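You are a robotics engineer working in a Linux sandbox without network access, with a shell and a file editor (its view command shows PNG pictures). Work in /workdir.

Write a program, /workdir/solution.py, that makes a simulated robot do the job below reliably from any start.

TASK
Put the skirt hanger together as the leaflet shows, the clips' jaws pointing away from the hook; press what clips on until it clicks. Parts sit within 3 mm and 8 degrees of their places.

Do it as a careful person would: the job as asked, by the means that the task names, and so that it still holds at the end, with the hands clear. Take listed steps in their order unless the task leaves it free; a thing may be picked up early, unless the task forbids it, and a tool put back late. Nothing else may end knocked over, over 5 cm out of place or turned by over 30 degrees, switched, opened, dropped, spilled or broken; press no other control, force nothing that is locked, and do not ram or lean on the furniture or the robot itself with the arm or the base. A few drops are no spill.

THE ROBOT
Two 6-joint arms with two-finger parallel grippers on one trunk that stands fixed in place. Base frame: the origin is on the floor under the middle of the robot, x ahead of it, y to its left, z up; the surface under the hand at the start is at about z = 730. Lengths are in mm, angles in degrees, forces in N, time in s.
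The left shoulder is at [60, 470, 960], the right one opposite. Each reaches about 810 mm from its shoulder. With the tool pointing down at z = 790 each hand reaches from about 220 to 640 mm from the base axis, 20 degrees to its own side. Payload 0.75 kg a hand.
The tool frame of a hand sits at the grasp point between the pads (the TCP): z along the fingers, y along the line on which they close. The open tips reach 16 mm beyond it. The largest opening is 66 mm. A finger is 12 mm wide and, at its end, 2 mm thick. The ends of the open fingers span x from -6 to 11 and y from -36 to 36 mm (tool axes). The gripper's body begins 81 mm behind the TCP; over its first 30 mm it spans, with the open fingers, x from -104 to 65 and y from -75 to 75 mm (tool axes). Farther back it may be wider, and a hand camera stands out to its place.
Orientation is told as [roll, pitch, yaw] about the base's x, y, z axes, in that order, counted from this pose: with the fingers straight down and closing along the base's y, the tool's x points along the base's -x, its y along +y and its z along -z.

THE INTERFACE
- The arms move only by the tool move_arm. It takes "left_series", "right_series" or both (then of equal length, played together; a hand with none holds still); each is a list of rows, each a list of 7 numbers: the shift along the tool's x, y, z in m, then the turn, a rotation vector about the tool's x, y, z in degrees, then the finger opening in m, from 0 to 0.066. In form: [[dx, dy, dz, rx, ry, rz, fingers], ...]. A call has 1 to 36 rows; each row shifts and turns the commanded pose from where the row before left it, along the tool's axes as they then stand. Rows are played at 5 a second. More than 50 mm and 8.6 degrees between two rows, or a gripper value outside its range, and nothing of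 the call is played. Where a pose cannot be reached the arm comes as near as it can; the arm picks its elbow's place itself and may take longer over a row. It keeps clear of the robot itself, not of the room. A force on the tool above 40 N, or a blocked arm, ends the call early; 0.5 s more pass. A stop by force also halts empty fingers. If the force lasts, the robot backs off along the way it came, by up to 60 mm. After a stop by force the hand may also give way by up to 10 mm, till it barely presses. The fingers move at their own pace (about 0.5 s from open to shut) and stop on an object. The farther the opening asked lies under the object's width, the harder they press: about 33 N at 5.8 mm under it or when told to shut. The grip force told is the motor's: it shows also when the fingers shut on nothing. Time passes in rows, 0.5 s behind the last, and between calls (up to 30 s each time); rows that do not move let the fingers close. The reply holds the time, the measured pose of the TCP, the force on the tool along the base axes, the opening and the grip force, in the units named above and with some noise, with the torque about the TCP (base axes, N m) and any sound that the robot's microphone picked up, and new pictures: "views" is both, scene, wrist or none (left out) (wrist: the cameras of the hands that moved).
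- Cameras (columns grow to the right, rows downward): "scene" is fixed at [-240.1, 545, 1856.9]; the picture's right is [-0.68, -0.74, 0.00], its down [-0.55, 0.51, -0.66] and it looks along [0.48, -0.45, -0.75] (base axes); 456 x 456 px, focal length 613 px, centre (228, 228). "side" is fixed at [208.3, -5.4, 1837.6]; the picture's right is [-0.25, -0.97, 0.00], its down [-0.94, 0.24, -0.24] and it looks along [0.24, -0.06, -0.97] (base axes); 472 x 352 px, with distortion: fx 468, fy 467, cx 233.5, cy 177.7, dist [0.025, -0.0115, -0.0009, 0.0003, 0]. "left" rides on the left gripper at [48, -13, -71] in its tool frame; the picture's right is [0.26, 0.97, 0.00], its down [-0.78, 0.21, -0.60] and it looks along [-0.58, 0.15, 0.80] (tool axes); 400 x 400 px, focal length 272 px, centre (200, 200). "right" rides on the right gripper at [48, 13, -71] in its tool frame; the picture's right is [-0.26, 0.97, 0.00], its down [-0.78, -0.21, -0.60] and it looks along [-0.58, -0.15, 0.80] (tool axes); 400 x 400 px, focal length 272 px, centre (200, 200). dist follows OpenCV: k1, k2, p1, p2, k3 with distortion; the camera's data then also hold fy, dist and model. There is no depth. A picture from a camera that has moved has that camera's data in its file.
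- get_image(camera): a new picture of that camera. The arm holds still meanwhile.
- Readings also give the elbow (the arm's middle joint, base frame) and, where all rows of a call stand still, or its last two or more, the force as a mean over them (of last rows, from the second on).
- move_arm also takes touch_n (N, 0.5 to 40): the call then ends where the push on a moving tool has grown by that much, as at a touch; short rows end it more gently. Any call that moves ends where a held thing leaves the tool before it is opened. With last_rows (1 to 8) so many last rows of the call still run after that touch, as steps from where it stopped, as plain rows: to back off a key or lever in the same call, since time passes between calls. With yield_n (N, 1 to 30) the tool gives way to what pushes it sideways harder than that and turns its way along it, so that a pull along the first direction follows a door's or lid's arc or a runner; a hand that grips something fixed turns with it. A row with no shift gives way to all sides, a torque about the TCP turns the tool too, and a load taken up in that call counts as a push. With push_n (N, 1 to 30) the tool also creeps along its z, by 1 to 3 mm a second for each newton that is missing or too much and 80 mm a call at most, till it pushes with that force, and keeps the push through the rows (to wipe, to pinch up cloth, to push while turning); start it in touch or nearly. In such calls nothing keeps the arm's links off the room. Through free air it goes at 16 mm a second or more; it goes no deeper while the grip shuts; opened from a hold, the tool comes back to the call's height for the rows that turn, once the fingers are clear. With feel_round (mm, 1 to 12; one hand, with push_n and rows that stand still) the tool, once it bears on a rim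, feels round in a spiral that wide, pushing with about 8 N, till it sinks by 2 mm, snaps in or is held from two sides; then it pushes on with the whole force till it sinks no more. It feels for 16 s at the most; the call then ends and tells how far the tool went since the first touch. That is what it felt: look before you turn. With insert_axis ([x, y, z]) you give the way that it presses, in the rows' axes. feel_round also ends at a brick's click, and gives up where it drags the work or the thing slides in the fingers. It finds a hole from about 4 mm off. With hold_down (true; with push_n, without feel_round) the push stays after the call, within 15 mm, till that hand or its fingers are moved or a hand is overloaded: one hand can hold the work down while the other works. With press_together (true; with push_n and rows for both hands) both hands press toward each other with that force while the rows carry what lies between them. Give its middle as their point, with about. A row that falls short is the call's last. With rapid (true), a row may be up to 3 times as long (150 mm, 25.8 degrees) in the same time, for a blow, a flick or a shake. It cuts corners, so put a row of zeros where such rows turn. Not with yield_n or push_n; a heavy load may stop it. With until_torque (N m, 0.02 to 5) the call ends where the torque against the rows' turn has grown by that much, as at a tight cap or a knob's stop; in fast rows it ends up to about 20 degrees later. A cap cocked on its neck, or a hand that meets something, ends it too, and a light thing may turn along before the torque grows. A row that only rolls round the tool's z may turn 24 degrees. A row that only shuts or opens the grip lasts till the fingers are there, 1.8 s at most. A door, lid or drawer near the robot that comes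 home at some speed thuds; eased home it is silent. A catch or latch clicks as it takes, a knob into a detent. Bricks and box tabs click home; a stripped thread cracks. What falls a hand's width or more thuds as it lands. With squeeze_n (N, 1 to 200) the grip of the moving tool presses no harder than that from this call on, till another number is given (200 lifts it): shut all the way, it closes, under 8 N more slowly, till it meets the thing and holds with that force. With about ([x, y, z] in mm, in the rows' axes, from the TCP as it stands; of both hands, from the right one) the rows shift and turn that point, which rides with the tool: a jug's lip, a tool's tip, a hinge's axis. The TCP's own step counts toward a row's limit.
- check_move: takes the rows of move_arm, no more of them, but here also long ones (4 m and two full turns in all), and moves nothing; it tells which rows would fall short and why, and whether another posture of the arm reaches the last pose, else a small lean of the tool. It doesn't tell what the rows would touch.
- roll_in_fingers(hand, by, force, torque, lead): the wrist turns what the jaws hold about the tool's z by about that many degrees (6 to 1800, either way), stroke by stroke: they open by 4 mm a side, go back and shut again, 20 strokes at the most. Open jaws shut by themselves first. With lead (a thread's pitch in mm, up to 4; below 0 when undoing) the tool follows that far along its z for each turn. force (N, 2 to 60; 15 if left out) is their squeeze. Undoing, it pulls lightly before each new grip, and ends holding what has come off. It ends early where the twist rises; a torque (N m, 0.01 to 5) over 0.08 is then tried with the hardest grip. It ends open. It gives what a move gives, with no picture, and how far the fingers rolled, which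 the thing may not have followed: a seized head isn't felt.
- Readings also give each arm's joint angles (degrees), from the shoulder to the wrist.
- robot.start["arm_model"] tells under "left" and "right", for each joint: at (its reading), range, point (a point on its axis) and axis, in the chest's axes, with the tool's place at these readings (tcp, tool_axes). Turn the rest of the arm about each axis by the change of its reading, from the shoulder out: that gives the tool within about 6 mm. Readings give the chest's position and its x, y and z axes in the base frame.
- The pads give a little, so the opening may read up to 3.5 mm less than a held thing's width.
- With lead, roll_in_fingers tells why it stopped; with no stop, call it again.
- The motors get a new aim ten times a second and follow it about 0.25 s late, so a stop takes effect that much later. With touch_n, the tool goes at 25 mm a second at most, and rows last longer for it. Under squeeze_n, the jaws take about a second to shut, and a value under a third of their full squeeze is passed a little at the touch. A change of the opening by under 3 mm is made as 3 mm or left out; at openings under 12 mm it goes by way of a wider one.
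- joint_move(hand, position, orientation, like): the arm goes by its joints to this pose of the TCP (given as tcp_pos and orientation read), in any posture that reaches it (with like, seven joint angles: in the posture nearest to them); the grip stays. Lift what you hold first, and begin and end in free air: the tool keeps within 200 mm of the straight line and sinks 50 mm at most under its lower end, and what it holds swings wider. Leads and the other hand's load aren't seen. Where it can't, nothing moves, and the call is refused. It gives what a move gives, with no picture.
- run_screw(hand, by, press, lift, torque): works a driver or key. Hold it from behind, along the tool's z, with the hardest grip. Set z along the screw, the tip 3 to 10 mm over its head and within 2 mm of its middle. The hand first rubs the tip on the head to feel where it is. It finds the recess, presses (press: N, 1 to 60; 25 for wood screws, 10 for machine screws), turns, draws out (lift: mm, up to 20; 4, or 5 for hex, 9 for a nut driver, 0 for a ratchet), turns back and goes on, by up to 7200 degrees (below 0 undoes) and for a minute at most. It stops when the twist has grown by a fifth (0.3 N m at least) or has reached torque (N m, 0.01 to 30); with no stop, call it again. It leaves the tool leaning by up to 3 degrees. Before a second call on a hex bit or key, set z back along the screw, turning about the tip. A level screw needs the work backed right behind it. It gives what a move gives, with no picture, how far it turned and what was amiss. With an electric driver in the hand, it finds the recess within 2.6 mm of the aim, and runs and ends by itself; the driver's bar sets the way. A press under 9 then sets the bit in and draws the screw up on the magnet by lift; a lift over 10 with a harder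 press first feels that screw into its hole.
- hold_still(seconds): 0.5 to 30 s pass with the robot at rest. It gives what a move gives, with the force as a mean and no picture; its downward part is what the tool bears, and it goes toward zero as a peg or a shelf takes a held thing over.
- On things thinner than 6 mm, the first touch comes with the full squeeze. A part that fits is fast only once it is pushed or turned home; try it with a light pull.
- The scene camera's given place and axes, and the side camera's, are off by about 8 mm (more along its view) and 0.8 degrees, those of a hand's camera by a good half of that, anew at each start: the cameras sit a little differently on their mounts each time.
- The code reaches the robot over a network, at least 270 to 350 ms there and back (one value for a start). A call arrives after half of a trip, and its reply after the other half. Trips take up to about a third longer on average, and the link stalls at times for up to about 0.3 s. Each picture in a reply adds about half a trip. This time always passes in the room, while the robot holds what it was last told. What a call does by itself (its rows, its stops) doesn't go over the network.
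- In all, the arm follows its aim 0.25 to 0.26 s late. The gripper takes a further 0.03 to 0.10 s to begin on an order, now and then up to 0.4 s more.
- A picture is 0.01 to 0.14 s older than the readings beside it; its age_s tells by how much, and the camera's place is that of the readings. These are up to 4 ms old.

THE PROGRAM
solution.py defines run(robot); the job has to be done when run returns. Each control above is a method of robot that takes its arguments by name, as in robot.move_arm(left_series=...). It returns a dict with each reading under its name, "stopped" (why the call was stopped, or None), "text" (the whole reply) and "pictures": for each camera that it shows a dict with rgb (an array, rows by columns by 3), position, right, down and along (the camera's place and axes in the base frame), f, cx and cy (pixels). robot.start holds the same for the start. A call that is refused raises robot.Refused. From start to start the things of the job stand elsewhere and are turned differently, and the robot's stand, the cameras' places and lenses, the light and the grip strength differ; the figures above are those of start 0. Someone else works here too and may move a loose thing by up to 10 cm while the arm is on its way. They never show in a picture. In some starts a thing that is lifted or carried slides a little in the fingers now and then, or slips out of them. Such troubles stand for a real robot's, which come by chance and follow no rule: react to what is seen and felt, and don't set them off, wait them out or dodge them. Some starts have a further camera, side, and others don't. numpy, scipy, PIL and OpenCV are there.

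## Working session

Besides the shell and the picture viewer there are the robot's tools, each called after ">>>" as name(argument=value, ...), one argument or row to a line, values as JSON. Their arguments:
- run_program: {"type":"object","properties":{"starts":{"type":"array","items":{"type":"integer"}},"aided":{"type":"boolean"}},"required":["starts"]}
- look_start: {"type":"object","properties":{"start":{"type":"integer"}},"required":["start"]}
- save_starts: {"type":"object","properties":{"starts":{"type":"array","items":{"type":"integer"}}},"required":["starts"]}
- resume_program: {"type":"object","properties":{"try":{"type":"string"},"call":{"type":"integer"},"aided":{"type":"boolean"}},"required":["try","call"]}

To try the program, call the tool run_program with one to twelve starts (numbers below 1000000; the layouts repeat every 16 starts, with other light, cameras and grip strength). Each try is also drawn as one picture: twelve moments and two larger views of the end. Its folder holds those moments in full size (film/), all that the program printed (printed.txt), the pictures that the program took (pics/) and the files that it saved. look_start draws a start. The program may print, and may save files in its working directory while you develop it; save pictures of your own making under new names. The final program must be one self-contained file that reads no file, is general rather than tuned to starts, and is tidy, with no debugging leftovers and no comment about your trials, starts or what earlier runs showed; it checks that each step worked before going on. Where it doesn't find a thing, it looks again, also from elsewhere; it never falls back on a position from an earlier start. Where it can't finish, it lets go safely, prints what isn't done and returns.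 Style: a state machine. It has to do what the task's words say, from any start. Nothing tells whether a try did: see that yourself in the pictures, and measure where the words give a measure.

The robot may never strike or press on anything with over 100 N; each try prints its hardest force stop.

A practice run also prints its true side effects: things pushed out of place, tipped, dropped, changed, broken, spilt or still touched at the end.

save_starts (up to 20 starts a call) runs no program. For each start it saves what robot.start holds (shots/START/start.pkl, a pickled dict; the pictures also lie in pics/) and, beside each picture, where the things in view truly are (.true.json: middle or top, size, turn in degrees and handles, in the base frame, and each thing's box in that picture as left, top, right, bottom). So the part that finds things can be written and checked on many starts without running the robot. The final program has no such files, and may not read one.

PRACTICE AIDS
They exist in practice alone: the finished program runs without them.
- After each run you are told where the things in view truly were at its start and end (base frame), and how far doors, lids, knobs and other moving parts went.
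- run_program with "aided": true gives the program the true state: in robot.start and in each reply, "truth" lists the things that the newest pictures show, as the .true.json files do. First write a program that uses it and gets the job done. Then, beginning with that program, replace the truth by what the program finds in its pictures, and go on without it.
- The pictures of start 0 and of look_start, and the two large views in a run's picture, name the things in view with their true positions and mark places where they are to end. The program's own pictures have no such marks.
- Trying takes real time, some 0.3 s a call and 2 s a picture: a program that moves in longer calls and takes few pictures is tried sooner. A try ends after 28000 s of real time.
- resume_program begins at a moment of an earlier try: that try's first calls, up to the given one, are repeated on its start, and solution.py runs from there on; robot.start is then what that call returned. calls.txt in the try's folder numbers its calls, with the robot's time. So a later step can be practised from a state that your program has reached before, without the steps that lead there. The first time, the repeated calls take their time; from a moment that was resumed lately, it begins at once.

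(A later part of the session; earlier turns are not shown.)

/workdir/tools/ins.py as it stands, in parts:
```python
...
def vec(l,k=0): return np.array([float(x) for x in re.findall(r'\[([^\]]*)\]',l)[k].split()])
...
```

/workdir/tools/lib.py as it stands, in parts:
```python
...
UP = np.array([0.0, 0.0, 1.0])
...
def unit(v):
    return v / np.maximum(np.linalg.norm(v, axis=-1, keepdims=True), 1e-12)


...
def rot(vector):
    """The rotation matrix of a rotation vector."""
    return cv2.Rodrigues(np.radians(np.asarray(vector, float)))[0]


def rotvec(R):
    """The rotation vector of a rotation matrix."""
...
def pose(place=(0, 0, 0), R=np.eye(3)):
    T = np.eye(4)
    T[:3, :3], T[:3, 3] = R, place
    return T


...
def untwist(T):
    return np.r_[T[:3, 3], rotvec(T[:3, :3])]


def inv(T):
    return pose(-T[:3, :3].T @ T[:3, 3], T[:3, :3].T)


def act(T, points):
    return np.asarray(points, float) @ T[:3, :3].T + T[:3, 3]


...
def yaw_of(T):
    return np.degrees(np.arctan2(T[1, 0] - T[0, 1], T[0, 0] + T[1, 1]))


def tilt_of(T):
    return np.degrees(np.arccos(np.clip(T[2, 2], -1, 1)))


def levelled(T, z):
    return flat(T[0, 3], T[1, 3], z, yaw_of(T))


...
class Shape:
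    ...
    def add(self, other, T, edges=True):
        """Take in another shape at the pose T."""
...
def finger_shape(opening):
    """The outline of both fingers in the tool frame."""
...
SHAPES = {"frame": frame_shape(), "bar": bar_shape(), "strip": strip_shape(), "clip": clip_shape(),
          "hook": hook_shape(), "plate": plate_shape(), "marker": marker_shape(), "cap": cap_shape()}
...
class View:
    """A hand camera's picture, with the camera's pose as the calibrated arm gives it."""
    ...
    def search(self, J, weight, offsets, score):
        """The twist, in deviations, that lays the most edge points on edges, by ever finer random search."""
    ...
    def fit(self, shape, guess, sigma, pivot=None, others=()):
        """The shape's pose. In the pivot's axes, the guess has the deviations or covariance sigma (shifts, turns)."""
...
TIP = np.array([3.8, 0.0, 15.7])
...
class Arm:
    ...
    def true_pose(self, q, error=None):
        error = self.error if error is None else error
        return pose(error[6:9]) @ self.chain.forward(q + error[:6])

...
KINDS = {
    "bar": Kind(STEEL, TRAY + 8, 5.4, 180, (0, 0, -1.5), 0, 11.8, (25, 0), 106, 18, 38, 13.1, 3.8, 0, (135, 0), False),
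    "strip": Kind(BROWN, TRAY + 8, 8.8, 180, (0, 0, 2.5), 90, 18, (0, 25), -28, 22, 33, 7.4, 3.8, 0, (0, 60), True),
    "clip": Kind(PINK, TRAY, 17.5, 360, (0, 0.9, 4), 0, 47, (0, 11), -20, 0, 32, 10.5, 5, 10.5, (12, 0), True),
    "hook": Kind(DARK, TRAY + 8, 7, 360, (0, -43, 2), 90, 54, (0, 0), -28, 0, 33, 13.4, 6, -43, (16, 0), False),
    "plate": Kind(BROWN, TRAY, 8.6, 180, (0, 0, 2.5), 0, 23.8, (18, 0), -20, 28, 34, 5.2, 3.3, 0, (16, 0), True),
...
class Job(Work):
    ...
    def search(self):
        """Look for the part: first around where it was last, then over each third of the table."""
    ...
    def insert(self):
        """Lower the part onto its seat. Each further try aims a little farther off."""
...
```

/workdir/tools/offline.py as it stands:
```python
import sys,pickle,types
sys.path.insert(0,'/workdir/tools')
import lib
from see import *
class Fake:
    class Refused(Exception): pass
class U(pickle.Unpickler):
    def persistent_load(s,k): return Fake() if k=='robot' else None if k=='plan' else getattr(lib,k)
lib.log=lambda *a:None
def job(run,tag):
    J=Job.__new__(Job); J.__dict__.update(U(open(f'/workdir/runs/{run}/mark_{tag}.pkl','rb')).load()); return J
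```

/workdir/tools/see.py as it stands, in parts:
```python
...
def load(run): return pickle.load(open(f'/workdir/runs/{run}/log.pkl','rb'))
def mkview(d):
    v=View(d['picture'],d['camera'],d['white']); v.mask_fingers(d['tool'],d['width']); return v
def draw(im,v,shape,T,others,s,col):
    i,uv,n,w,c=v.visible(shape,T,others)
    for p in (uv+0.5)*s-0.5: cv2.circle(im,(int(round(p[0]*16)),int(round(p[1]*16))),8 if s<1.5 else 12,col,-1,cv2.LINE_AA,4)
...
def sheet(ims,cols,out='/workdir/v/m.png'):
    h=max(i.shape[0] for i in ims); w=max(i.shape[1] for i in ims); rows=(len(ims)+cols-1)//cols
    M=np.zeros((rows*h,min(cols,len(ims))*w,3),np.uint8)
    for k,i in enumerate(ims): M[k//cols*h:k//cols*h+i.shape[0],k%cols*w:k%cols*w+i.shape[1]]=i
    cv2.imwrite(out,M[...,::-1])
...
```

```bash
cd /workdir && for r in $(ls runs | cut -c1-3 | uniq); do n=$(cat runs/${r}_*/out.txt 2>/dev/null | grep -c "bias("); echo -n "$r:$n "; done; echo; cat src/d_vision.py | sed -n 1,175p
```

```text
002:0 003:0 004:0 005:0 006:0 007:0 008:0 009:0 010:0 011:0 012:0 013:0 014:0 015:0 016:0 017:0 018:0 019:0 020:0 021:0 022:0 023:0 024:23 025:1 026:8 027:2 028:1 029:2 030:2 031:23 032:162 033:0 034:0 035:0 038:0 039:61 040:0 041:5 042:0 043:16 044:0 045:201 046:6 047:1 048:0 
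# ---------------------------------------------------------------------------- vision

Fit = namedtuple("Fit", "pose seen share information")


def tones(rgb, white):
    """Red against green, green against blue and brightness, all as logarithms against the table's."""
    t = np.log(rgb + 6) - white
    return t[..., 0] - t[..., 1], t[..., 1] - t[..., 2], t.mean(-1)


def table_white(rgb):
    """The table's colour: the bright, nearly grey part of a picture of it."""
    t = np.log(cv2.GaussianBlur(rgb[:230].astype(np.float32), (0, 0), 1) + 6)
    a, b, light = t[..., 0] - t[..., 1], t[..., 1] - t[..., 2], t.mean(-1)
    grey = (np.abs(a - 0.06) < 0.12) & (np.abs(b - 0.11) < 0.16) & (light > np.percentile(light, 30))
    return np.median(t[grey] if grey.sum() > 2000 else t.reshape(-1, 3), axis=0)


def likeness(tone, stuff):
    """How much colours look like a stuff, from 0 to 1."""
    a, b, light = tone
    grey = ramp(np.abs(a), 0.2, 0.1) * ramp(b, 0.24, 0.12)
    if stuff == WOOD:
        return ramp(b + 0.5 * a, 0.14, 0.28) * ramp(a, 0.0, 0.08) * ramp(b, 0.8, 0.65)
    if stuff == BROWN:
        return ramp(a - 0.6 * b, 0.02, 0.1) * ramp(a, 0.05, 0.13) * ramp(b, -0.08, -0.01)
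    if stuff == PINK:
        return ramp(a - b, 0.15, 0.4) * ramp(b, 0.08, 0.0)
    if stuff == YELLOW:
        return ramp(b, 0.45, 0.7)
    if stuff == GREEN:
        return ramp(a, -0.1, -0.2)
    if stuff == DARK:
        return grey * ramp(light, -0.15, -0.45)
    return grey


def contrast(inner, outer, stuff):
    """How much a change from the inner to the outer colour looks like the outline of a stuff."""
    darker = outer[2] - inner[2]
    change = np.sqrt(darker ** 2 + 4 * (inner[0] - outer[0]) ** 2 + 4 * (inner[1] - outer[1]) ** 2)
    if stuff == STEEL:
        return ramp(change, 0.04, 0.3) * (0.3 + 0.7 * likeness(inner, STEEL))
    if stuff == HOLE:
        return np.maximum(ramp(-darker, 0.1, 0.5), 0.6 * ramp(change, 0.05, 0.4))
    if stuff in (RIB, FINGER):
        return ramp(darker, 0.15, 0.6)
    if stuff == PIN:
        return np.maximum(ramp(outer[0] + outer[1] - inner[0] - inner[1], 0.05, 0.2), ramp(darker, 0.3, 0.8))
    if stuff == LABEL:
        return np.clip(likeness(outer, PINK) - likeness(inner, PINK), 0, 1)
    gate = np.clip(likeness(inner, stuff) - likeness(outer, stuff), 0, 1)
    if stuff in (DARK, BROWN):
        gate = np.maximum(gate, 0.7 * ramp(darker, 0.15, 0.6) * ramp(inner[2], -0.2, -0.6))
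    return gate


class View:
    """A hand camera's picture, with the camera's pose as the calibrated arm gives it."""

    def __init__(self, picture, camera, white):
        self.rgb = cv2.GaussianBlur(picture["rgb"].astype(np.float32), (0, 0), 0.6)
        self.f, self.centre = picture["f"], np.array([picture["cx"], picture["cy"]]) - 0.5
        self.camera, self.white = camera, white
        self.size = np.array(self.rgb.shape[1::-1])
        self.blind = np.zeros(self.rgb.shape[:2], np.uint8)

    def pixels(self, points):
        """Where points, given in the camera's frame, lie in the picture."""
        return points[..., :2] / np.maximum(points[..., 2:], 1) * self.f + self.centre

    def covered(self, bodies, margin):
        """The pixels that convex bodies, given by their corners, cover or come near."""
        mask = np.zeros(self.rgb.shape[:2], np.uint8)
        for corners in bodies:
            uv = self.pixels(act(inv(self.camera), corners))
            cv2.fillConvexPoly(mask, cv2.convexHull(np.clip(uv, -2e4, 2e4).astype(np.int32)), 1)
        return cv2.dilate(mask, cv2.getStructuringElement(cv2.MORPH_ELLIPSE, (2 * margin + 1,) * 2))

    def mask_fingers(self, tool, opening):
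        self.blind = self.covered([act(tool, (np.array(piece) + (0, opening / 2, 0)) * (1, k, 1))
                                   for k, piece in product((-1, 1), FINGER_PIECES)], 4)

    def looks_like(self, stuff):
        """How much each pixel looks like a stuff. Brown parts may cover the wood; steel is grey, but gleams."""
        tone = tones(self.rgb, self.white)
        if stuff == WOOD:
            return np.maximum(likeness(tone, WOOD), likeness(tone, BROWN))
        gleam = cv2.morphologyEx(tone[2].astype(np.float32), cv2.MORPH_TOPHAT, np.ones((19, 19), np.uint8))
        return likeness(tone, stuff) * (ramp(gleam, 0.05, 0.2) if stuff == STEEL else 1)

    def sample(self, image, uv, border=cv2.BORDER_REPLICATE):
        uv = uv.astype(np.float32)
        return cv2.remap(image, uv[..., 0], uv[..., 1], cv2.INTER_LINEAR, borderMode=border)

    def shows(self, points):
        """Which points, given in the camera's frame, lie in the picture and clear of the fingers."""
        uv = self.pixels(points)
        inside = (points[..., 2] > 20) & (uv > 2).all(-1) & (uv < self.size - 3).all(-1)
        u, v = np.moveaxis(np.clip(uv, 0, self.size - 1).round().astype(int), -1, 0)
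        return inside & (self.blind[v, u] == 0)

    def visible(self, shape, T, others):
        """The shape's edge points that should show, with their normals in the picture and their weights."""
        M = inv(self.camera) @ T
        eye = inv(M)[:3, 3]
        points, out, outline, crease = shape.contour(eye)
        i = np.flatnonzero((outline | crease) & self.shows(act(M, points)))
        pixel = act(M, points[i])[:, 2:] / self.f
        beside = out[i] * pixel * 2.5
        lost = shape.hides(eye, points[i] + unit(eye - points[i]) * (1 + shape.radius[i, None]))
        lost |= outline[i] & shape.hides(eye, points[i] + beside, np.where(shape.crisp[i], -1, shape.stuff[i]))
        for other, where in others:
            A = inv(where) @ T
            for side in (beside, -beside):
                lost |= other.hides(act(A, eye), act(A, points[i] + side))
        i = i[~lost]
        uv = self.pixels(act(M, points[i]))
        run = (self.pixels(act(M, points[i] + 0.1 * shape.along[i])) - uv) * 10
        normal = unit(run)[:, ::-1] * (1, -1)
        normal *= np.sign((normal * (self.pixels(act(M, points[i] + 0.1 * out[i])) - uv)).sum(1))[:, None]
        weight = np.minimum(np.linalg.norm(run, axis=1) * shape.length[i] / 3, 1.5)
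        return i, uv, normal, weight, crease[i]

    def profiles(self, uv, normal, stuff, crease, span):
        """Along each normal: offsets, how much each looks like the edge, and the edge's exact offset."""
        offsets = np.arange(-span - 3, span + 3.01, 0.5)
        grid = uv[:, None] + normal[:, None] * offsets[None, :, None]
        run = normal[:, None, ::-1] * (1, -1)
        rgb = sum(self.sample(self.rgb, grid + k * run) for k in (-1, 0, 1)) / 3
        tone = np.array(tones(rgb, self.white))
        inner, outer = np.roll(tone, 4, 2), np.roll(tone, -4, 2)
        gate = np.zeros(rgb.shape[:2])
        for s in np.unique(stuff):
            gate[stuff == s] = contrast(inner[:, stuff == s], outer[:, stuff == s], s)
        fold = crease & np.isin(stuff, (BROWN, DARK, YELLOW))
        fall = inner[2, fold] - outer[2, fold]
        gate[fold] = np.maximum(ramp(fall, 0.05, 0.4), 0.4 * ramp(-fall, 0.05, 0.4))
        slope = np.linalg.norm(np.roll(rgb, -1, 1) - np.roll(rgb, 1, 1), axis=-1)
        before, after = np.roll(slope, 1, 1), np.roll(slope, -1, 1)
        free = (self.sample(self.blind, grid) == 0) & (grid > 0).all(-1) & (grid < self.size - 1).all(-1)
        score = gate * slope / (slope + 6) * ((slope >= before) & (slope > after) & free & (np.abs(offsets) <= span))
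        exact = offsets + 0.25 * (before - after) / np.minimum(before - 2 * slope + after, -1e-6)
        return offsets, score, exact

    def motion(self, points, normal, pivot):
        """Pixels that edge points (camera frame) move along their normals per mm and degree about the pivot."""
        P = inv(self.camera) @ pivot
        g = np.c_[normal, -(normal * points[:, :2]).sum(1) / points[:, 2]] * self.f / points[:, 2:]
        return np.c_[g @ P[:3, :3], np.radians(np.cross(points - P[:3, 3], g)) @ P[:3, :3]]

    def search(self, J, weight, offsets, score):
        """The twist, in deviations, that lays the most edge points on edges, by ever finer random search."""
        random = np.random.default_rng(0)
        rows = np.arange(len(J))[::max(1, len(J) // 250)]
        J, weight, score = J[rows], weight[rows], score[rows].astype(np.float32)
        reach = np.linalg.norm(J, axis=1).mean()
        tries = random.normal(size=(2500, 6)) * 1.3
        tries[0] = 0
        for spread in (0.35, 0.2, 0.1, 0.05, 0.025):
            width = max(0.8, reach * spread)
            blurred = cv2.GaussianBlur(score, (0, 0), sigmaX=2 * width, sigmaY=0.01) * 5 * width
            index = np.clip(((tries @ J.T - offsets[0]) * 2).round().astype(int), 0, len(offsets) - 1)
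            merit = np.minimum(blurred, 1)[np.arange(len(J)), index] @ weight / weight.sum()
            merit -= 0.008 * (tries ** 2).sum(1)
            best = tries[np.argsort(-merit)[:25]]
            mixed = best[random.integers(25, size=(3, 1000))]
            tries = np.vstack([best, mixed[0] + 0.5 * (mixed[1] - mixed[2])
                               + random.normal(size=(1000, 6)) * spread * random.random((1000, 1))])
        return best[0]

    def fit(self, shape, guess, sigma, pivot=None, others=()):
        """The shape's pose. In the pivot's axes, the guess has the deviations or covariance sigma (shifts, turns)."""
        spread = np.diag(np.square(sigma)) if np.ndim(sigma) == 1 else sigma
```

```bash
cd /workdir
cat > tools/bias.py <<'E'
from see import *
import re,glob
from ins import vec
def P(T): return '(%.1f %.1f %.1f y%.1f t%.1f)'%(*T[:3,3],yaw_of(T),tilt_of(T))
R=[]
for pre in ('039','041','043','045'):
  for d in sorted(glob.glob(f'/workdir/runs/{pre}_*')):
    run=d.split('/')[-1]
    try: calls,DATA,V,F=load(run)
    except Exception as e: print(run,e); continue
    app=None;k=0
    for l in open(d+'/out.txt'):
        w=l.split()
        if len(w)<2: continue
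        if w[1]=='STATE': name=w[3]
        elif w[1]=='appears': app=vec(l); k=0
        elif w[1]=='hover' and 'bias(' in l and app is not None:
            n=int(w[0][1:]); b=[float(x.lstrip('y')) for x in re.search(r'bias\((.*)\)',l).group(1).split()]
            v=[v for v in V if v['n']<=n][-1]
            fr=[x for x in (calls[n][2]['truth']['things'] if isinstance(calls[n][2]['truth'],dict) else calls[n][2]['truth']) if x['name'].endswith('frame')][0]
            world=rot(UP*fr['yaw'])@np.array(b[:3]); x=unit(v['tool'][:3,0]*(1,1,0)); y=unit(v['tool'][:3,1]*(1,1,0))
            if k==0 and np.abs(b[:2]).max()<7: R.append((name,run,v['arm'],app[0],app[2],world@x,world@y,-world[2]))
            k+=1
for name in KINDS:
    S=np.array([r[3:] for r in R if r[0]==name])
    if len(S)<4: continue
    ax,az,bx,by,bz=S.T
    print(name,len(S),'bias x %.2f±%.2f y %.2f±%.2f z %.2f±%.2f'%(bx.mean(),bx.std(),by.mean(),by.std(),bz.mean(),bz.std()),'| with appears: x %.2f±%.2f z %.2f±%.2f'%((bx+ax).mean(),(bx+ax).std(),(bz+az).mean(),(bz+az).std()),'| half x %.2f±%.2f z ±%.2f'%((bx+ax/2).mean(),(bx+ax/2).std(),(bz+az/2).std()))
E
python3 tools/bias.py
```

```text
bar 31 bias x -0.60±0.79 y -0.37±0.76 z -1.05±1.47 | with appears: x -1.55±1.01 z -1.11±1.79 | half x -1.08±0.76 z ±1.50
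strip 27 bias x -0.37±0.85 y -0.09±0.41 z -0.50±1.53 | with appears: x -0.09±0.67 z -1.11±1.39 | half x -0.23±0.70 z ±1.42
clip 36 bias x 0.27±0.98 y 0.41±0.50 z -1.17±1.01 | with appears: x 1.04±0.79 z -2.05±0.68 | half x 0.66±0.86 z ±0.80
hook 5 bias x 1.77±0.77 y 0.35±0.69 z -2.26±1.52 | with appears: x 1.15±1.10 z -2.27±0.82 | half x 1.46±0.93 z ±1.16
plate 4 bias x -0.35±0.90 y -0.70±0.36 z -0.50±1.21 | with appears: x -0.35±0.14 z -0.70±0.65 | half x -0.35±0.48 z ±0.90
marker 4 bias x -0.43±0.62 y 0.02±0.56 z 0.83±0.48 | with appears: x -1.03±0.65 z 1.27±0.29 | half x -0.73±0.57 z ±0.33
cap 8 bias x -0.54±0.44 y -0.68±0.76 z 0.51±1.27 | with appears: x -1.12±0.45 z 0.78±0.61 | half x -0.83±0.34 z ±0.92
```

```bash
cd /workdir && awk '{n=substr($1,2)+0} n>=73 && n<=229' runs/048_start301/out.txt | grep -v STATE | cut -c1-110 | awk '!/see frame/ || ++k%2==0' | head -90; python3 tools/see.py 048_start301 75 106 1.0 3; sed -n 175,215p src/d_vision.py
```

```text
#73 move right 1.67 (313.8 -92.4 736.9 y89.6 t0.0) (3.8 0.0 14.2 y0.0 t180.0) True
#75 inspect 0.89 306.67 (319.0 -94.8 740.4 y89.4 t0.5) 
#75 level (319.0 -95.3 741.2 y89.3 t0.0) 93.1 0
#78 at [0.58 0.31 0.53 0.03 0.18 0.32] [-0.5 -1.8  1.5] 26.8
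#79 grip 11.0 [ 1.6 -0.3  4. ]
#79 appears [-2.22  0.08  2.22 -0.08 -0.04 -0.18] 0.89
#81 held 0.9 145.19 [-0.1  -0.03  0.44  0.01 -0.23  0.08] 11.0
#81 see frame right 337.75 0.53 [-0.22  0.91 -1.23 -0.09 -0.11 -0.1 ]
#85 hover [-0.09 -0.48 17.88 -0.15  0.25  0.17] 
#86 probe [-0.19  0.97 10.97  0.06  0.01 -0.29] [-6.1 -5.8  8.7]
#87 down [ 4.95 -4.35 10.67 -0.78 -0.79  0.09] [-6.6 -6.7 14.9]
#89 held 0.96 151.27 [-0.28 -0.07  0.56  0.14 -2.27  0.52] 11.0
#89 see frame right 376.54 0.58 [-5.54  3.78  0.93  0.02  0.17  0.2 ]
#94 hover [ 0.53 -0.11 17.99  0.05  0.07 -0.15] 
#95 probe [ 0.48 -0.25 16.21 -0.26 -0.03 -0.27] [-1.1 -2.3 12.6]
#97 held 0.98 158.12 [-0.21 -0.06  0.04  0.07 -5.2   0.45] 11.0
#97 see frame right 312.49 0.72 [ 0.78 -3.56  1.9   0.14  0.59 -0.39]
#101 hover [-0.48  0.78 16.48  0.02  0.45  0.05] 
#102 probe [-0.58  0.87 10.33  0.03  0.07 -0.11] [-1.9 -2.9 10. ]
#103 down [ 2.56 -3.47 10.18 -0.53 -0.38 -0.06] [-5.1 -6.3 14.9]
#105 held 0.94 162.67 [-0.18 -0.04  0.04  0.   -7.88  0.39] 11.0
#105 see frame right 367.03 0.54 [-2.24  2.47  0.57  0.01  0.1  -0.58]
#112 hover [ 1.42  1.04 17.49  0.09  0.05 -0.44] 
#113 probe [ 0.67  1.18 10.3   0.28 -0.03 -0.41] [-2.1 -2.8  6.9]
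#114 down [ 4.95 -3.32 10.2  -0.88 -0.61 -0.19] [-3.4 -6.3 13.1]
#116 held 0.9 210.44 [  0.09  -0.02  -0.37   0.2  -10.27   0.8 ] 11.0
#116 see frame right 305.01 0.66 [-6.46  0.48  1.16  0.16  0.26 -0.42]
#123 hover [ 0.54  3.35 16.53  0.37  0.21  0.3 ] 
#124 probe [ 0.42  0.85  9.99 -0.03 -0.12  0.3 ] [-5.5 -5.3  7.1]
#125 down [ 0.7   0.32  9.65 -0.22 -0.11  0.13] [-3.7 -3.  15.9]
#127 held 0.92 190.9 [-0.18  0.04 -0.59  0.27 -7.97  0.79] 11.0
#127 see frame right 341.27 0.67 [ 0.58  2.45  0.37  0.04  0.14 -0.53]
#131 hover [-2.32 -0.6  17.21 -0.19  0.04 -0.09] 
#132 probe [-0.37 -2.38 16.28 -0.67 -0.28 -0.15] [-3.9 -5.5 12.9]
#134 held 0.93 201.83 [-0.04  0.09 -0.95  0.43 -7.92  0.98] 11.0
#134 see frame right 360.9 0.62 [-3.22  2.4   1.09  0.03  0.21 -0.06]
#141 hover [-0.32  1.06 16.63  0.13  0.1   0.29] 
#142 probe [ 1.97 -0.71 10.69  0.05 -0.11  0.19] [-6.2 -8.1  3.2]
#143 down [ 2.41 -1.26  9.93 -0.14 -0.31  0.09] [-1.1 -0.2 12.6]
#145 held 0.75 218.57 [-1.71 -0.11  0.14  0.56 -9.17  1.31] 11.0
#145 see frame right 268.08 0.67 [-1.78 -1.75  0.8   0.05  0.17 -0.38]
#152 hover [ 2.1   0.66 17.19 -0.02 -0.17 -0.57] 
#153 probe [-0.87  5.34  4.63  0.58  0.41 -0.35] [-6.7 -9.3  1.9]
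#154 down [ 4.67  0.47  4.11 -0.23 -0.37 -0.31] [-7.2 -7.6  7.1]
#155 press [ 4.97  0.03  3.83 -0.11 -0.55 -0.62] [-4.6 -6.1 13.3]
#158 held 0.9 210.97 [-0.    0.04 -0.99  0.46 -9.17  0.9 ] 11.0
#158 see frame right 334.06 0.67 [-3.7   0.43  1.17  0.03  0.24 -0.49]
#165 hover [-1.8  -1.31 16.61 -0.11  0.1  -0.13] 
#166 probe [-0.41 -2.18 10.12 -0.41 -0.   -0.13] [-6.9 -9.6  5.6]
#167 down [ 0.8  -3.05  9.38 -0.49 -0.31 -0.22] [-7.5 -8.2 15.3]
#169 held 0.92 216.11 [  0.26  -0.01  -1.28   0.4  -11.96   0.87] 11.0
#169 see frame right 344.36 0.71 [-1.67 -1.    1.12  0.04  0.21 -0.46]
#176 hover [-1.77 -1.58 15.54 -0.35  0.17 -0.31] 
#177 probe [ 0.48 -1.41  9.77 -0.14 -0.01 -0.35] [-6.8 -9.3  5. ]
#178 down [ 0.81 -1.95  9.51 -0.33 -0.12 -0.42] [ 1.   0.7 14.7]
#180 held 0.99 216.01 [  1.68   0.12  -1.91   0.45 -15.6    0.87] 11.0
#180 see frame right 96.66 0.77 [-1.51 -1.23  0.02  0.   -0.   -0.89]
#183 laid [-0.26 -1.18  2.62 -0.05  0.22 -0.1 ]
#185 move right 1.45 (327.1 -63.9 737.7 y84.7 t0.0) (3.8 0.0 14.2 y0.0 t180.0) True
#186 inspect 0.91 308.85 (324.4 -66.5 740.1 y83.6 t0.4) 
#186 level (324.4 -66.5 739.6 y83.6 t0.1) 93.1 0
#197 at [-0.72  0.33  0.37 -0.24 -0.06  0.06] [-3.  -6.3  3. ] 26.8
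#198 grip 11.0 [-0.5 -1.9  2.4]
#198 appears [-1.96  0.11  0.43 -0.09  0.09 -0.1 ] 0.9
#200 held 0.91 143.48 [-0.16 -0.04  0.38  0.01 -0.08  0.04] 11.0
#200 see frame right 266.27 0.63 [-0.18 -0.   -0.46  0.01  0.05  0.21]
#202 hover [ 0.79  0.1  16.59  0.08  0.1   0.01] 
#203 probe [ 2.42 -1.54 15.78 -0.48 -0.62 -0.16] [-0.2 -0.2 13.2]
#205 held 0.95 143.55 [-0.17 -0.09  0.42  0.07  0.03  0.24] 11.0
#205 see frame right 330.87 0.5 [-0.4   1.08 -2.2  -0.   -0.35 -0.11]
#212 hover [ 0.61 -1.12 17.58 -0.21 -0.21 -0.25] 
#213 probe [ 2.82 -4.15 15.72 -0.67 -0.74 -0.29] [-3.2 -4.7  8.4]
#215 held 0.89 144.32 [-0.23 -0.09  0.58  0.1   0.34  0.39] 11.0
#215 see frame right 345.97 0.58 [-0.44  0.58 -2.45 -0.02 -0.37  0.09]
#222 hover [-0.46  1.2  16.45  0.29  0.28 -0.11] 
#223 probe [-0.36  1.55  7.08  0.16  0.3  -0.18] [-2.1 -2.3  2. ]
#224 down [ 0.24  0.85  2.68 -0.03 -0.   -0.23] [-5.1 -5.5  5.9]
#225 press [ 1.08  0.08  2.47 -0.01 -0.22 -0.03] [ 1.5  1.1 16.6]
#226 IN bar 2
#229 CHECK bar 0.9 [ 1.18 -0.01  0.73  0.15 -0.13 -0.02] 
#229 MARK 1 t= 573.8 cpu 19
#229 drag left (-135.0 -50.2 17.2 y0.0 t180.0) 2 2
6 views
        spread = np.diag(np.square(sigma)) if np.ndim(sigma) == 1 else sigma
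        root, prior = np.linalg.cholesky(spread), np.linalg.inv(spread)
        pivot = pose(guess[:3, 3]) if pivot is None else pivot
        T, information = guess, np.zeros((6, 6))
        for span in (None, 5, 3, 2):
            i, uv, normal, weight, crease = self.visible(shape, T, others)
            if weight.sum() < 6:
                return Fit(T, weight.sum(), 0.0, information)

            def state():
                M = inv(self.camera) @ T
                points = act(M, shape.contour(inv(M)[:3, 3])[0][i])
                return (((self.pixels(points) - uv) * normal).sum(1), self.motion(points, normal, pivot),
                        untwist(inv(pivot) @ T @ inv(guess) @ pivot))

            if span is None:
                J = state()[1] @ root
                reach = np.clip(round(3 * np.percentile(np.linalg.norm(J, axis=1), 80)), 4, 60)
                offsets, score, _ = self.profiles(uv, normal, shape.stuff[i], crease, reach)
                T = pivot @ twist(root @ self.search(J, weight, offsets, score)) @ inv(pivot) @ T
                continue
            offsets, score, exact = self.profiles(uv, normal, shape.stuff[i], crease, span)
            pick = (np.arange(len(i)), (score * np.exp(-0.5 * (offsets / (0.6 * span)) ** 2)).argmax(1))
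            found, trust = exact[pick], ramp(score[pick], 0.05, 0.4)
            for scale in (span / 2.5, span / 4, span / 5):
                moved, J, x = state()
                miss = moved - found
                w = weight * trust / (1 + (miss / scale) ** 2) ** 2 / 0.6 ** 2
                information = J.T @ (J * w[:, None])
                step = np.linalg.solve(information + prior, -J.T @ (w * miss) - prior @ x)
                T = pivot @ twist(step) @ inv(pivot) @ T
        share = weight @ (trust * ramp(np.abs(state()[0] - found), 1.5, 0.7)) / weight.sum()
        return Fit(T, weight.sum(), share, information)


def fit_views(views, shape, guess, sigma, pivot, others):
    """Fit a shape in one view after another, each time within what the views before have left open."""
    spread, fits = np.diag(np.square(sigma)), []
    for view in views:
        fits.append(view.fit(shape, fits[-1].pose if fits else guess, spread, pivot, others))
        spread = np.linalg.inv(np.linalg.inv(spread) + fits[-1].information / 20) + np.diag([1.3] * 3 + [0.6] * 3) ** 2
```

View /workdir/v/m.png

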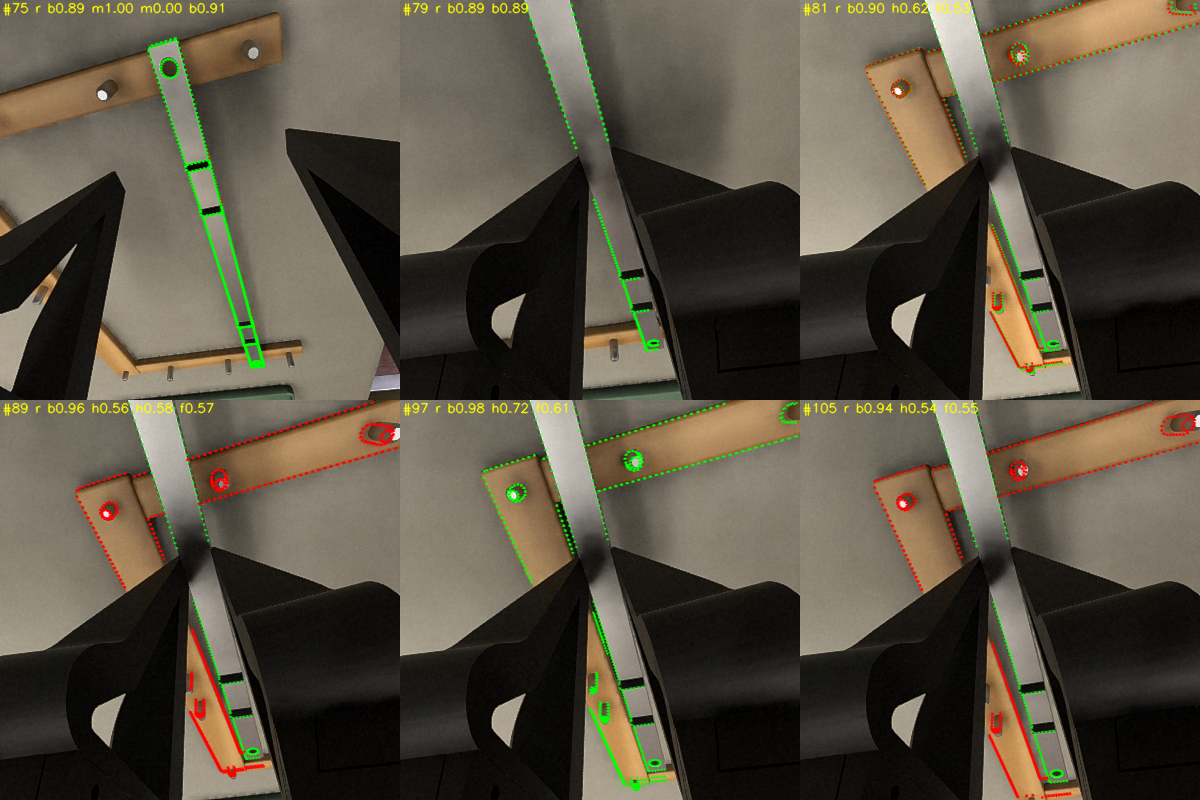

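```bash
cd /workdir && cat > tools/tilt.py <<'E'
from see import *
import glob
for run in sys.argv[1:]:
    calls,DATA,V,F=load(run); out={'left':[],'right':[]}
    ready=[int(l.split()[0][1:]) for l in open(f'/workdir/runs/{run}/out.txt') if 'MARK ready' in l][0]
    done=set()
    for f in F:
        d=V[f['view']]
        if not f['shape'].startswith('hanger') or d['n']<=ready or d['n'] in done or f['seen']<250 or f['share']<0.45 or int(f['shape'][6:])>4: continue
        done.add(d['n'])
        if len(out[d['arm']])>=14: continue
        v=mkview(d); pivot=pose(act(d['tool'],(30,0,40)))
        g=v.fit(SHAPES[f['shape']],f['pose'],(2,2,3,1.2,1.2,1),pivot,[(SHAPES[a],b) for a,b in f['others']])
        t=rotvec(g.pose[:3,:3]@levelled(g.pose,730)[:3,:3].T); z=act(g.pose,act(inv(g.pose),pivot[:3,3])*(1,1,0))[2]-730
        out[d['arm']].append((t[0],t[1],z,f['share'],g.share,d['width']<40))
    for a,o in out.items():
        o=np.array(o)
        for k in (0,1):
            if len(o) and (o[:,5]==k).sum()>1: m=o[o[:,5]==k]; print(run,a[0],'held' if k else 'free',len(m),'tilt/z',np.median(m[:,:3],0),'sd',m[:,:3].std(0),'share',m[:,3:5].mean(0))
E
python3 tools/tilt.py 048_start301 044_start168 048_start300 048_start303 048_start304 048_start311 048_start309
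```

```text
048_start301 l free 8 tilt/z [-0.09  0.14  0.05] sd [2.23 0.48 2.25] share [0.76 0.78]
048_start301 l held 6 tilt/z [0.26 0.28 1.02] sd [0.05 0.12 0.38] share [0.76 0.75]
048_start301 r held 13 tilt/z [0.09 0.53 4.33] sd [0.05 0.53 0.51] share [0.66 0.85]
044_start168 l free 5 tilt/z [-0.12  0.64  1.57] sd [0.15 0.58 1.2 ] share [0.86 0.87]
044_start168 l held 2 tilt/z [-0.33  0.67 -0.95] sd [0.   0.04 0.05] share [0.79 0.79]
044_start168 r held 13 tilt/z [0.09 0.74 3.79] sd [0.1  0.35 0.32] share [0.6  0.78]
048_start300 l free 2 tilt/z [-0.17  0.55  0.39] sd [0.22 0.25 0.39] share [0.78 0.79]
048_start300 l held 2 tilt/z [ 0.14 -0.05  0.31] sd [0.03 0.41 0.47] share [0.73 0.75]
048_start300 r free 3 tilt/z [-0.08  0.2   0.98] sd [0.08 0.39 0.73] share [0.78 0.81]
048_start300 r held 4 tilt/z [-0.05  0.49  0.81] sd [0.03 0.33 0.59] share [0.77 0.8 ]
048_start303 l held 3 tilt/z [0.3  0.11 1.04] sd [0.09 0.34 0.66] share [0.71 0.74]
048_start303 r free 3 tilt/z [0.07 0.37 0.9 ] sd [0.06 0.29 0.63] share [0.84 0.84]
048_start304 l held 5 tilt/z [0.14 0.1  2.48] sd [0.16 0.42 0.9 ] share [0.6 0.7]
048_start304 r free 2 tilt/z [-0.19 -0.07  0.39] sd [0.11 0.02 0.32] share [0.83 0.83]
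048_start304 r held 3 tilt/z [-0.18  0.66  1.07] sd [0.04 0.26 0.31] share [0.8  0.81]
048_start311 l free 2 tilt/z [0.2  0.5  1.72] sd [0.14 0.45 0.49] share [0.7  0.71]
048_start311 l held 6 tilt/z [ 0.36 -0.1   1.31] sd [0.04 0.21 0.27] share [0.68 0.73]
048_start311 r free 3 tilt/z [ 0.36 -0.63  0.55] sd [0.04 0.57 0.48] share [0.85 0.84]
048_start311 r held 3 tilt/z [ 0.51 -0.01  0.1 ] sd [0.05 0.22 0.71] share [0.79 0.79]
048_start309 l held 2 tilt/z [ 0.32 -0.13  0.88] sd [0.08 0.21 0.05] share [0.63 0.66]
048_start309 r free 4 tilt/z [-0.34  0.18  0.91] sd [0.21 0.53 0.62] share [0.82 0.83]
048_start309 r held 4 tilt/z [-0.18  0.55  0.35] sd [0.11 0.1  0.42] share [0.8  0.81]
```

```bash
cd /workdir && cat > tools/_m.py <<'E'
from offline import *
import glob
np.set_printoptions(precision=1)
for d in sorted(glob.glob('/workdir/runs/04[48]_*')):
    run=d.split('/')[-1]
    J=job(run,'ready')
    for a in J.arms:
        m=np.array(a.mount_fits)
        print(run[4:],a.name[0],len(m),np.median(m,0)[:3] if len(m) else None,'range',np.ptp(m,axis=0)[:3] if len(m) else None,'slide %.1f'%a.error[12],'sightings',sum(s.arm is a for s in J.sightings),'touch',[round(float(act(a.true_pose(t.q),TIP)[2]-730),1) for t in J.touches if t.arm is a])
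E
python3 tools/_m.py
```

```text
start160 l 3 [2.6 1.7 1.3] range [0.2 0.1 0.1] slide 1.0 sightings 6 touch [0.3]
start160 r 3 [ 1.2 -0.4  4.8] range [0.3 0.1 0. ] slide -1.4 sightings 6 touch [0.0, 0.1]
start161 l 3 [-0.9 -0.3 -0.7] range [0.4 0.2 0.2] slide 0.7 sightings 6 touch [0.2]
start161 r 3 [-4.2  3.2  7.7] range [0.5 0.3 0.2] slide -0.5 sightings 6 touch [-0.1, 0.3]
start162 l 3 [-3.3  2.9  8.8] range [0.4 0.1 0.1] slide -1.1 sightings 6 touch [0.1]
start162 r 6 [1.4 0.3 3.6] range [0.7 0.3 0.3] slide 0.3 sightings 8 touch [-0.0, 0.1]
start163 l 3 [-1.4  1.5  5.1] range [0.3 0.1 0. ] slide 0.1 sightings 6 touch [-0.0]
start163 r 3 [ -1.3  -2.7 -14. ] range [0.3 0.2 0.2] slide -0.0 sightings 6 touch [0.0, 0.2]
start164 l 3 [ 2.1 -2.8 -6.8] range [0.2 0.2 0.1] slide -0.2 sightings 6 touch [0.2]
start164 r 3 [ -6.2  -1.  -10.9] range [0.3 0.2 0.2] slide -0.2 sightings 6 touch [0.0, 0.2]
start165 l 3 [-3.3 -1.5  2.4] range [0.3 0.  0. ] slide -0.7 sightings 6 touch [0.1]
start165 r 3 [-4.  -0.3  0.4] range [0.5 0.2 0.2] slide 0.2 sightings 6 touch [-0.0, 0.2]
start166 l 3 [-1.  -0.3 -7.7] range [0.1 0.2 0.1] slide 0.4 sightings 6 touch [0.2]
start166 r 3 [-3.8 -0.3 -6. ] range [0.2 0.2 0.1] slide -0.3 sightings 6 touch [-0.3, 0.5]
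start167 l 3 [-0.3  4.  -3.3] range [0.2 0.1 0.1] slide -0.5 sightings 6 touch [0.1]
start167 r 3 [-0.5 -2.8  7.4] range [0.2 0.1 0.2] slide -1.6 sightings 6 touch [-0.2, 0.3]
start168 l 3 [  0.1   0.4 -14.5] range [0.1 0.  0. ] slide -0.2 sightings 6 touch [0.0]
start168 r 3 [-4.1 -2.1 -5.5] range [0.1 0.2 0.1] slide 3.7 sightings 6 touch [-0.2, 0.4]
start169 l 3 [-1.1  4.2  5.7] range [0.4 0.1 0.1] slide 0.2 sightings 6 touch [0.2]
start169 r 3 [-3.7  0.2  9.9] range [0.5 0.2 0.2] slide -0.2 sightings 6 touch [-0.1, 0.2]
start170 l 3 [1.  0.  1.5] range [0.5 0.1 0.1] slide 0.2 sightings 6 touch [0.3]
start170 r 3 [ 4.  -0.9 -2.9] range [0.2 0.1 0. ] slide -0.6 sightings 6 touch [-0.0, 0.1]
start171 l 3 [ 2.7  2.7 11.3] range [0.4 0.1 0.2] slide 0.3 sightings 6 touch [0.2]
start171 r 3 [ 3.1 -3.   5.8] range [0.4 0.2 0.2] slide 1.6 sightings 6 touch [0.1, 0.3]
start300 l 3 [ 5.3 -0.7  1.2] range [0.3 0.2 0.2] slide 0.1 sightings 6 touch [0.1]
start300 r 3 [-2.5  2.1 -5.7] range [0.4 0.2 0.2] slide 0.0 sightings 6 touch [0.0, 0.1]
start301 l 3 [-3.3 -0.1  6.3] range [0.4 0.2 0.1] slide 0.2 sightings 6 touch [0.0]
start301 r 3 [0.9 0.1 7.9] range [0.3 0.1 0.1] slide 2.7 sightings 6 touch [-0.2, 0.3]
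start302 l 3 [ 0.  -1.5 -0.3] range [0.2 0.  0. ] slide 0.4 sightings 6 touch [0.3]
start302 r 3 [-0.4  2.6  1.9] range [0.3 0.1 0.1] slide -0.6 sightings 6 touch [-0.1, 0.3]
start303 l 3 [-2.8  0.4 -4.4] range [0.2 0.1 0. ] slide 0.3 sightings 6 touch [0.1]
start303 r 6 [ -1.7   0.1 -17. ] range [0.3 0.1 0.1] slide -0.7 sightings 8 touch [0.0, -0.1]
start304 l 3 [-3.9  0.5 -6. ] range [0.3 0.1 0.1] slide 2.1 sightings 6 touch [0.1]
start304 r 3 [-1.5 -0.5 -3. ] range [0.3 0.1 0.2] slide -0.8 sightings 6 touch [-0.1, 0.4]
start305 l 3 [-0.2  2.2 -0.7] range [0.3 0.1 0.1] slide 0.1 sightings 6 touch [0.2]
start305 r 3 [0.4 1.  9.9] range [0.2 0.1 0.1] slide -1.2 sightings 6 touch [-0.1, 0.2]
start306 l 3 [-2.1 -3.1  1. ] range [0.1 0.1 0. ] slide -1.0 sightings 6 touch [0.2]
start306 r 6 [ 2.   0.1 -1.7] range [0.2 0.2 0.1] slide -0.5 sightings 8 touch [-0.1, 0.2]
start307 l 3 [ 5.2  1.8 -4.7] range [0.3 0.1 0.1] slide 0.1 sightings 6 touch [-0.0]
start307 r 3 [ 1.4 -2.8 -0.1] range [0.2 0.  0.1] slide -0.6 sightings 6 touch [-0.3, 0.4]
start308 l 3 [ 2.5 -0.4 -7.6] range [0.4 0.1 0.2] slide -0.3 sightings 6 touch [0.1]
start308 r 3 [ 0.5 -0.1 -3.1] range [0.3 0.1 0.1] slide -0.5 sightings 6 touch [0.2, -0.1]
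start309 l 3 [ 1.9  1.8 -3.9] range [0.4 0.1 0.1] slide -0.7 sightings 6 touch [0.0]
start309 r 3 [3.4 0.  3.9] range [0.5 0.1 0.1] slide 0.6 sightings 6 touch [-0.3, 0.5]
start310 l 3 [1.4 4.5 3.6] range [0.2 0.1 0.1] slide 0.6 sightings 6 touch [0.2]
start310 r 3 [ 8.7 -1.4  7.9] range [0.3 0.1 0.1] slide -0.3 sightings 6 touch [-0.1, 0.4]
start311 l 3 [ 3.6  1.  -4.4] range [0.2 0.2 0.1] slide -0.3 sightings 6 touch [0.3]
start311 r 3 [ 3.5  0.4 -0.6] range [0.5 0.2 0.2] slide -0.7 sightings 6 touch [-0.2, 0.2]
```

```bash
cd /workdir && cat > tools/_m2.py <<'E'
from offline import *
np.set_printoptions(precision=1)
ims=[]
for run,arm in (('048_start301','right'),('044_start168','right'),('048_start304','left'),('048_start300','right')):
    J=job(run,'ready'); a=getattr(J,arm); calls,DATA,V,F=load(run)
    seen=set(); k=0
    for d in V:
        if d['arm']!=arm or d['n'] in seen: continue
        w=round(d['width'])
        if w in seen and not (w==66 and d['n']>60 and 'x' not in seen): continue
        if w==66 and w in seen: seen.add('x')
        seen|={w,d['n']}
        if w<20 and w!=11: continue
        v=View(d['picture'],np.eye(4),d['white']); fg=finger_shape(d['width']+(0 if w>60 else 0.8))
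        f=v.fit(fg,inv(a.mount),(3.2,3.2,6,.35,.35,.35),np.eye(4))
        print(run,arm,d['n'],d['width'],'f',d['picture']['f'],'share %.2f'%f.share,untwist(f.pose@a.drawn_mount))
        if k<1:
            im=cv2.resize((255*(d['picture']['rgb']/255.)**0.5).astype(np.uint8),None,fx=1.5,fy=1.5,interpolation=cv2.INTER_CUBIC); draw(im,v,fg,f.pose,(),1.5,(0,255,0)); ims.append(im[100:550])
        k+=1
        if k>4: break
sheet(ims,2)
E
python3 tools/_m2.py
```

```text
048_start301 right 4 66.0 f 272.0 share 0.99 [ 0.9  0.1  8.  -0.2 -0.1 -0.1]
048_start301 right 75 66.0 f 272.0 share 1.00 [ 0.7  0.1  7.9 -0.3 -0.  -0.1]
048_start301 right 79 11.0 f 272.0 share 0.95 [ 0.9 -2.1 18.6 -0.4 -0.1 -0.2]
048_start301 right 186 65.2 f 272.0 share 1.00 [ 0.7  0.   7.7 -0.3 -0.  -0.1]
044_start168 right 4 66.0 f 272.0 share 1.00 [-4.1 -2.1 -5.4 -0.1 -0.1  0.5]
044_start168 right 81 66.0 f 272.0 share 1.00 [-4.1 -2.  -5.5 -0.  -0.1  0.5]
044_start168 right 85 10.9 f 272.0 share 0.76 [-5.2 -5.6  7.7 -0.2  0.   0.1]
044_start168 right 347 46.8 f 272.0 share 0.85 [-4.  -2.6 -3.4 -0.  -0.2  0.5]
044_start168 right 484 52.8 f 272.0 share 0.84 [-4.  -2.5 -3.7 -0.  -0.2  0.5]
048_start304 left 15 66.0 f 272.0 share 0.97 [-3.9  0.4 -6.  -0.1 -0.2 -0.2]
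048_start304 left 65 10.9 f 272.0 share 0.83 [-4.2 -2.   4.2 -0.2 -0.3 -0.3]
048_start304 left 92 66.0 f 272.0 share 0.92 [-3.8  0.2 -5.8 -0.2 -0.3 -0.2]
048_start300 right 4 65.9 f 272.0 share 0.99 [-2.6  2.1 -5.7  0.1  0.6 -0.4]
048_start300 right 61 65.9 f 272.0 share 0.99 [-2.7  2.2 -5.9  0.1  0.6 -0.4]
048_start300 right 89 10.8 f 272.0 share 0.77 [-3.1 -0.2  4.4 -0.   0.6 -0.5]
048_start300 right 243 46.8 f 272.0 share 0.72 [-2.8  1.8 -3.9  0.1  0.7 -0.5]
048_start300 right 357 52.9 f 272.0 share 0.87 [-2.6  1.7 -3.7  0.1  0.6 -0.4]
```

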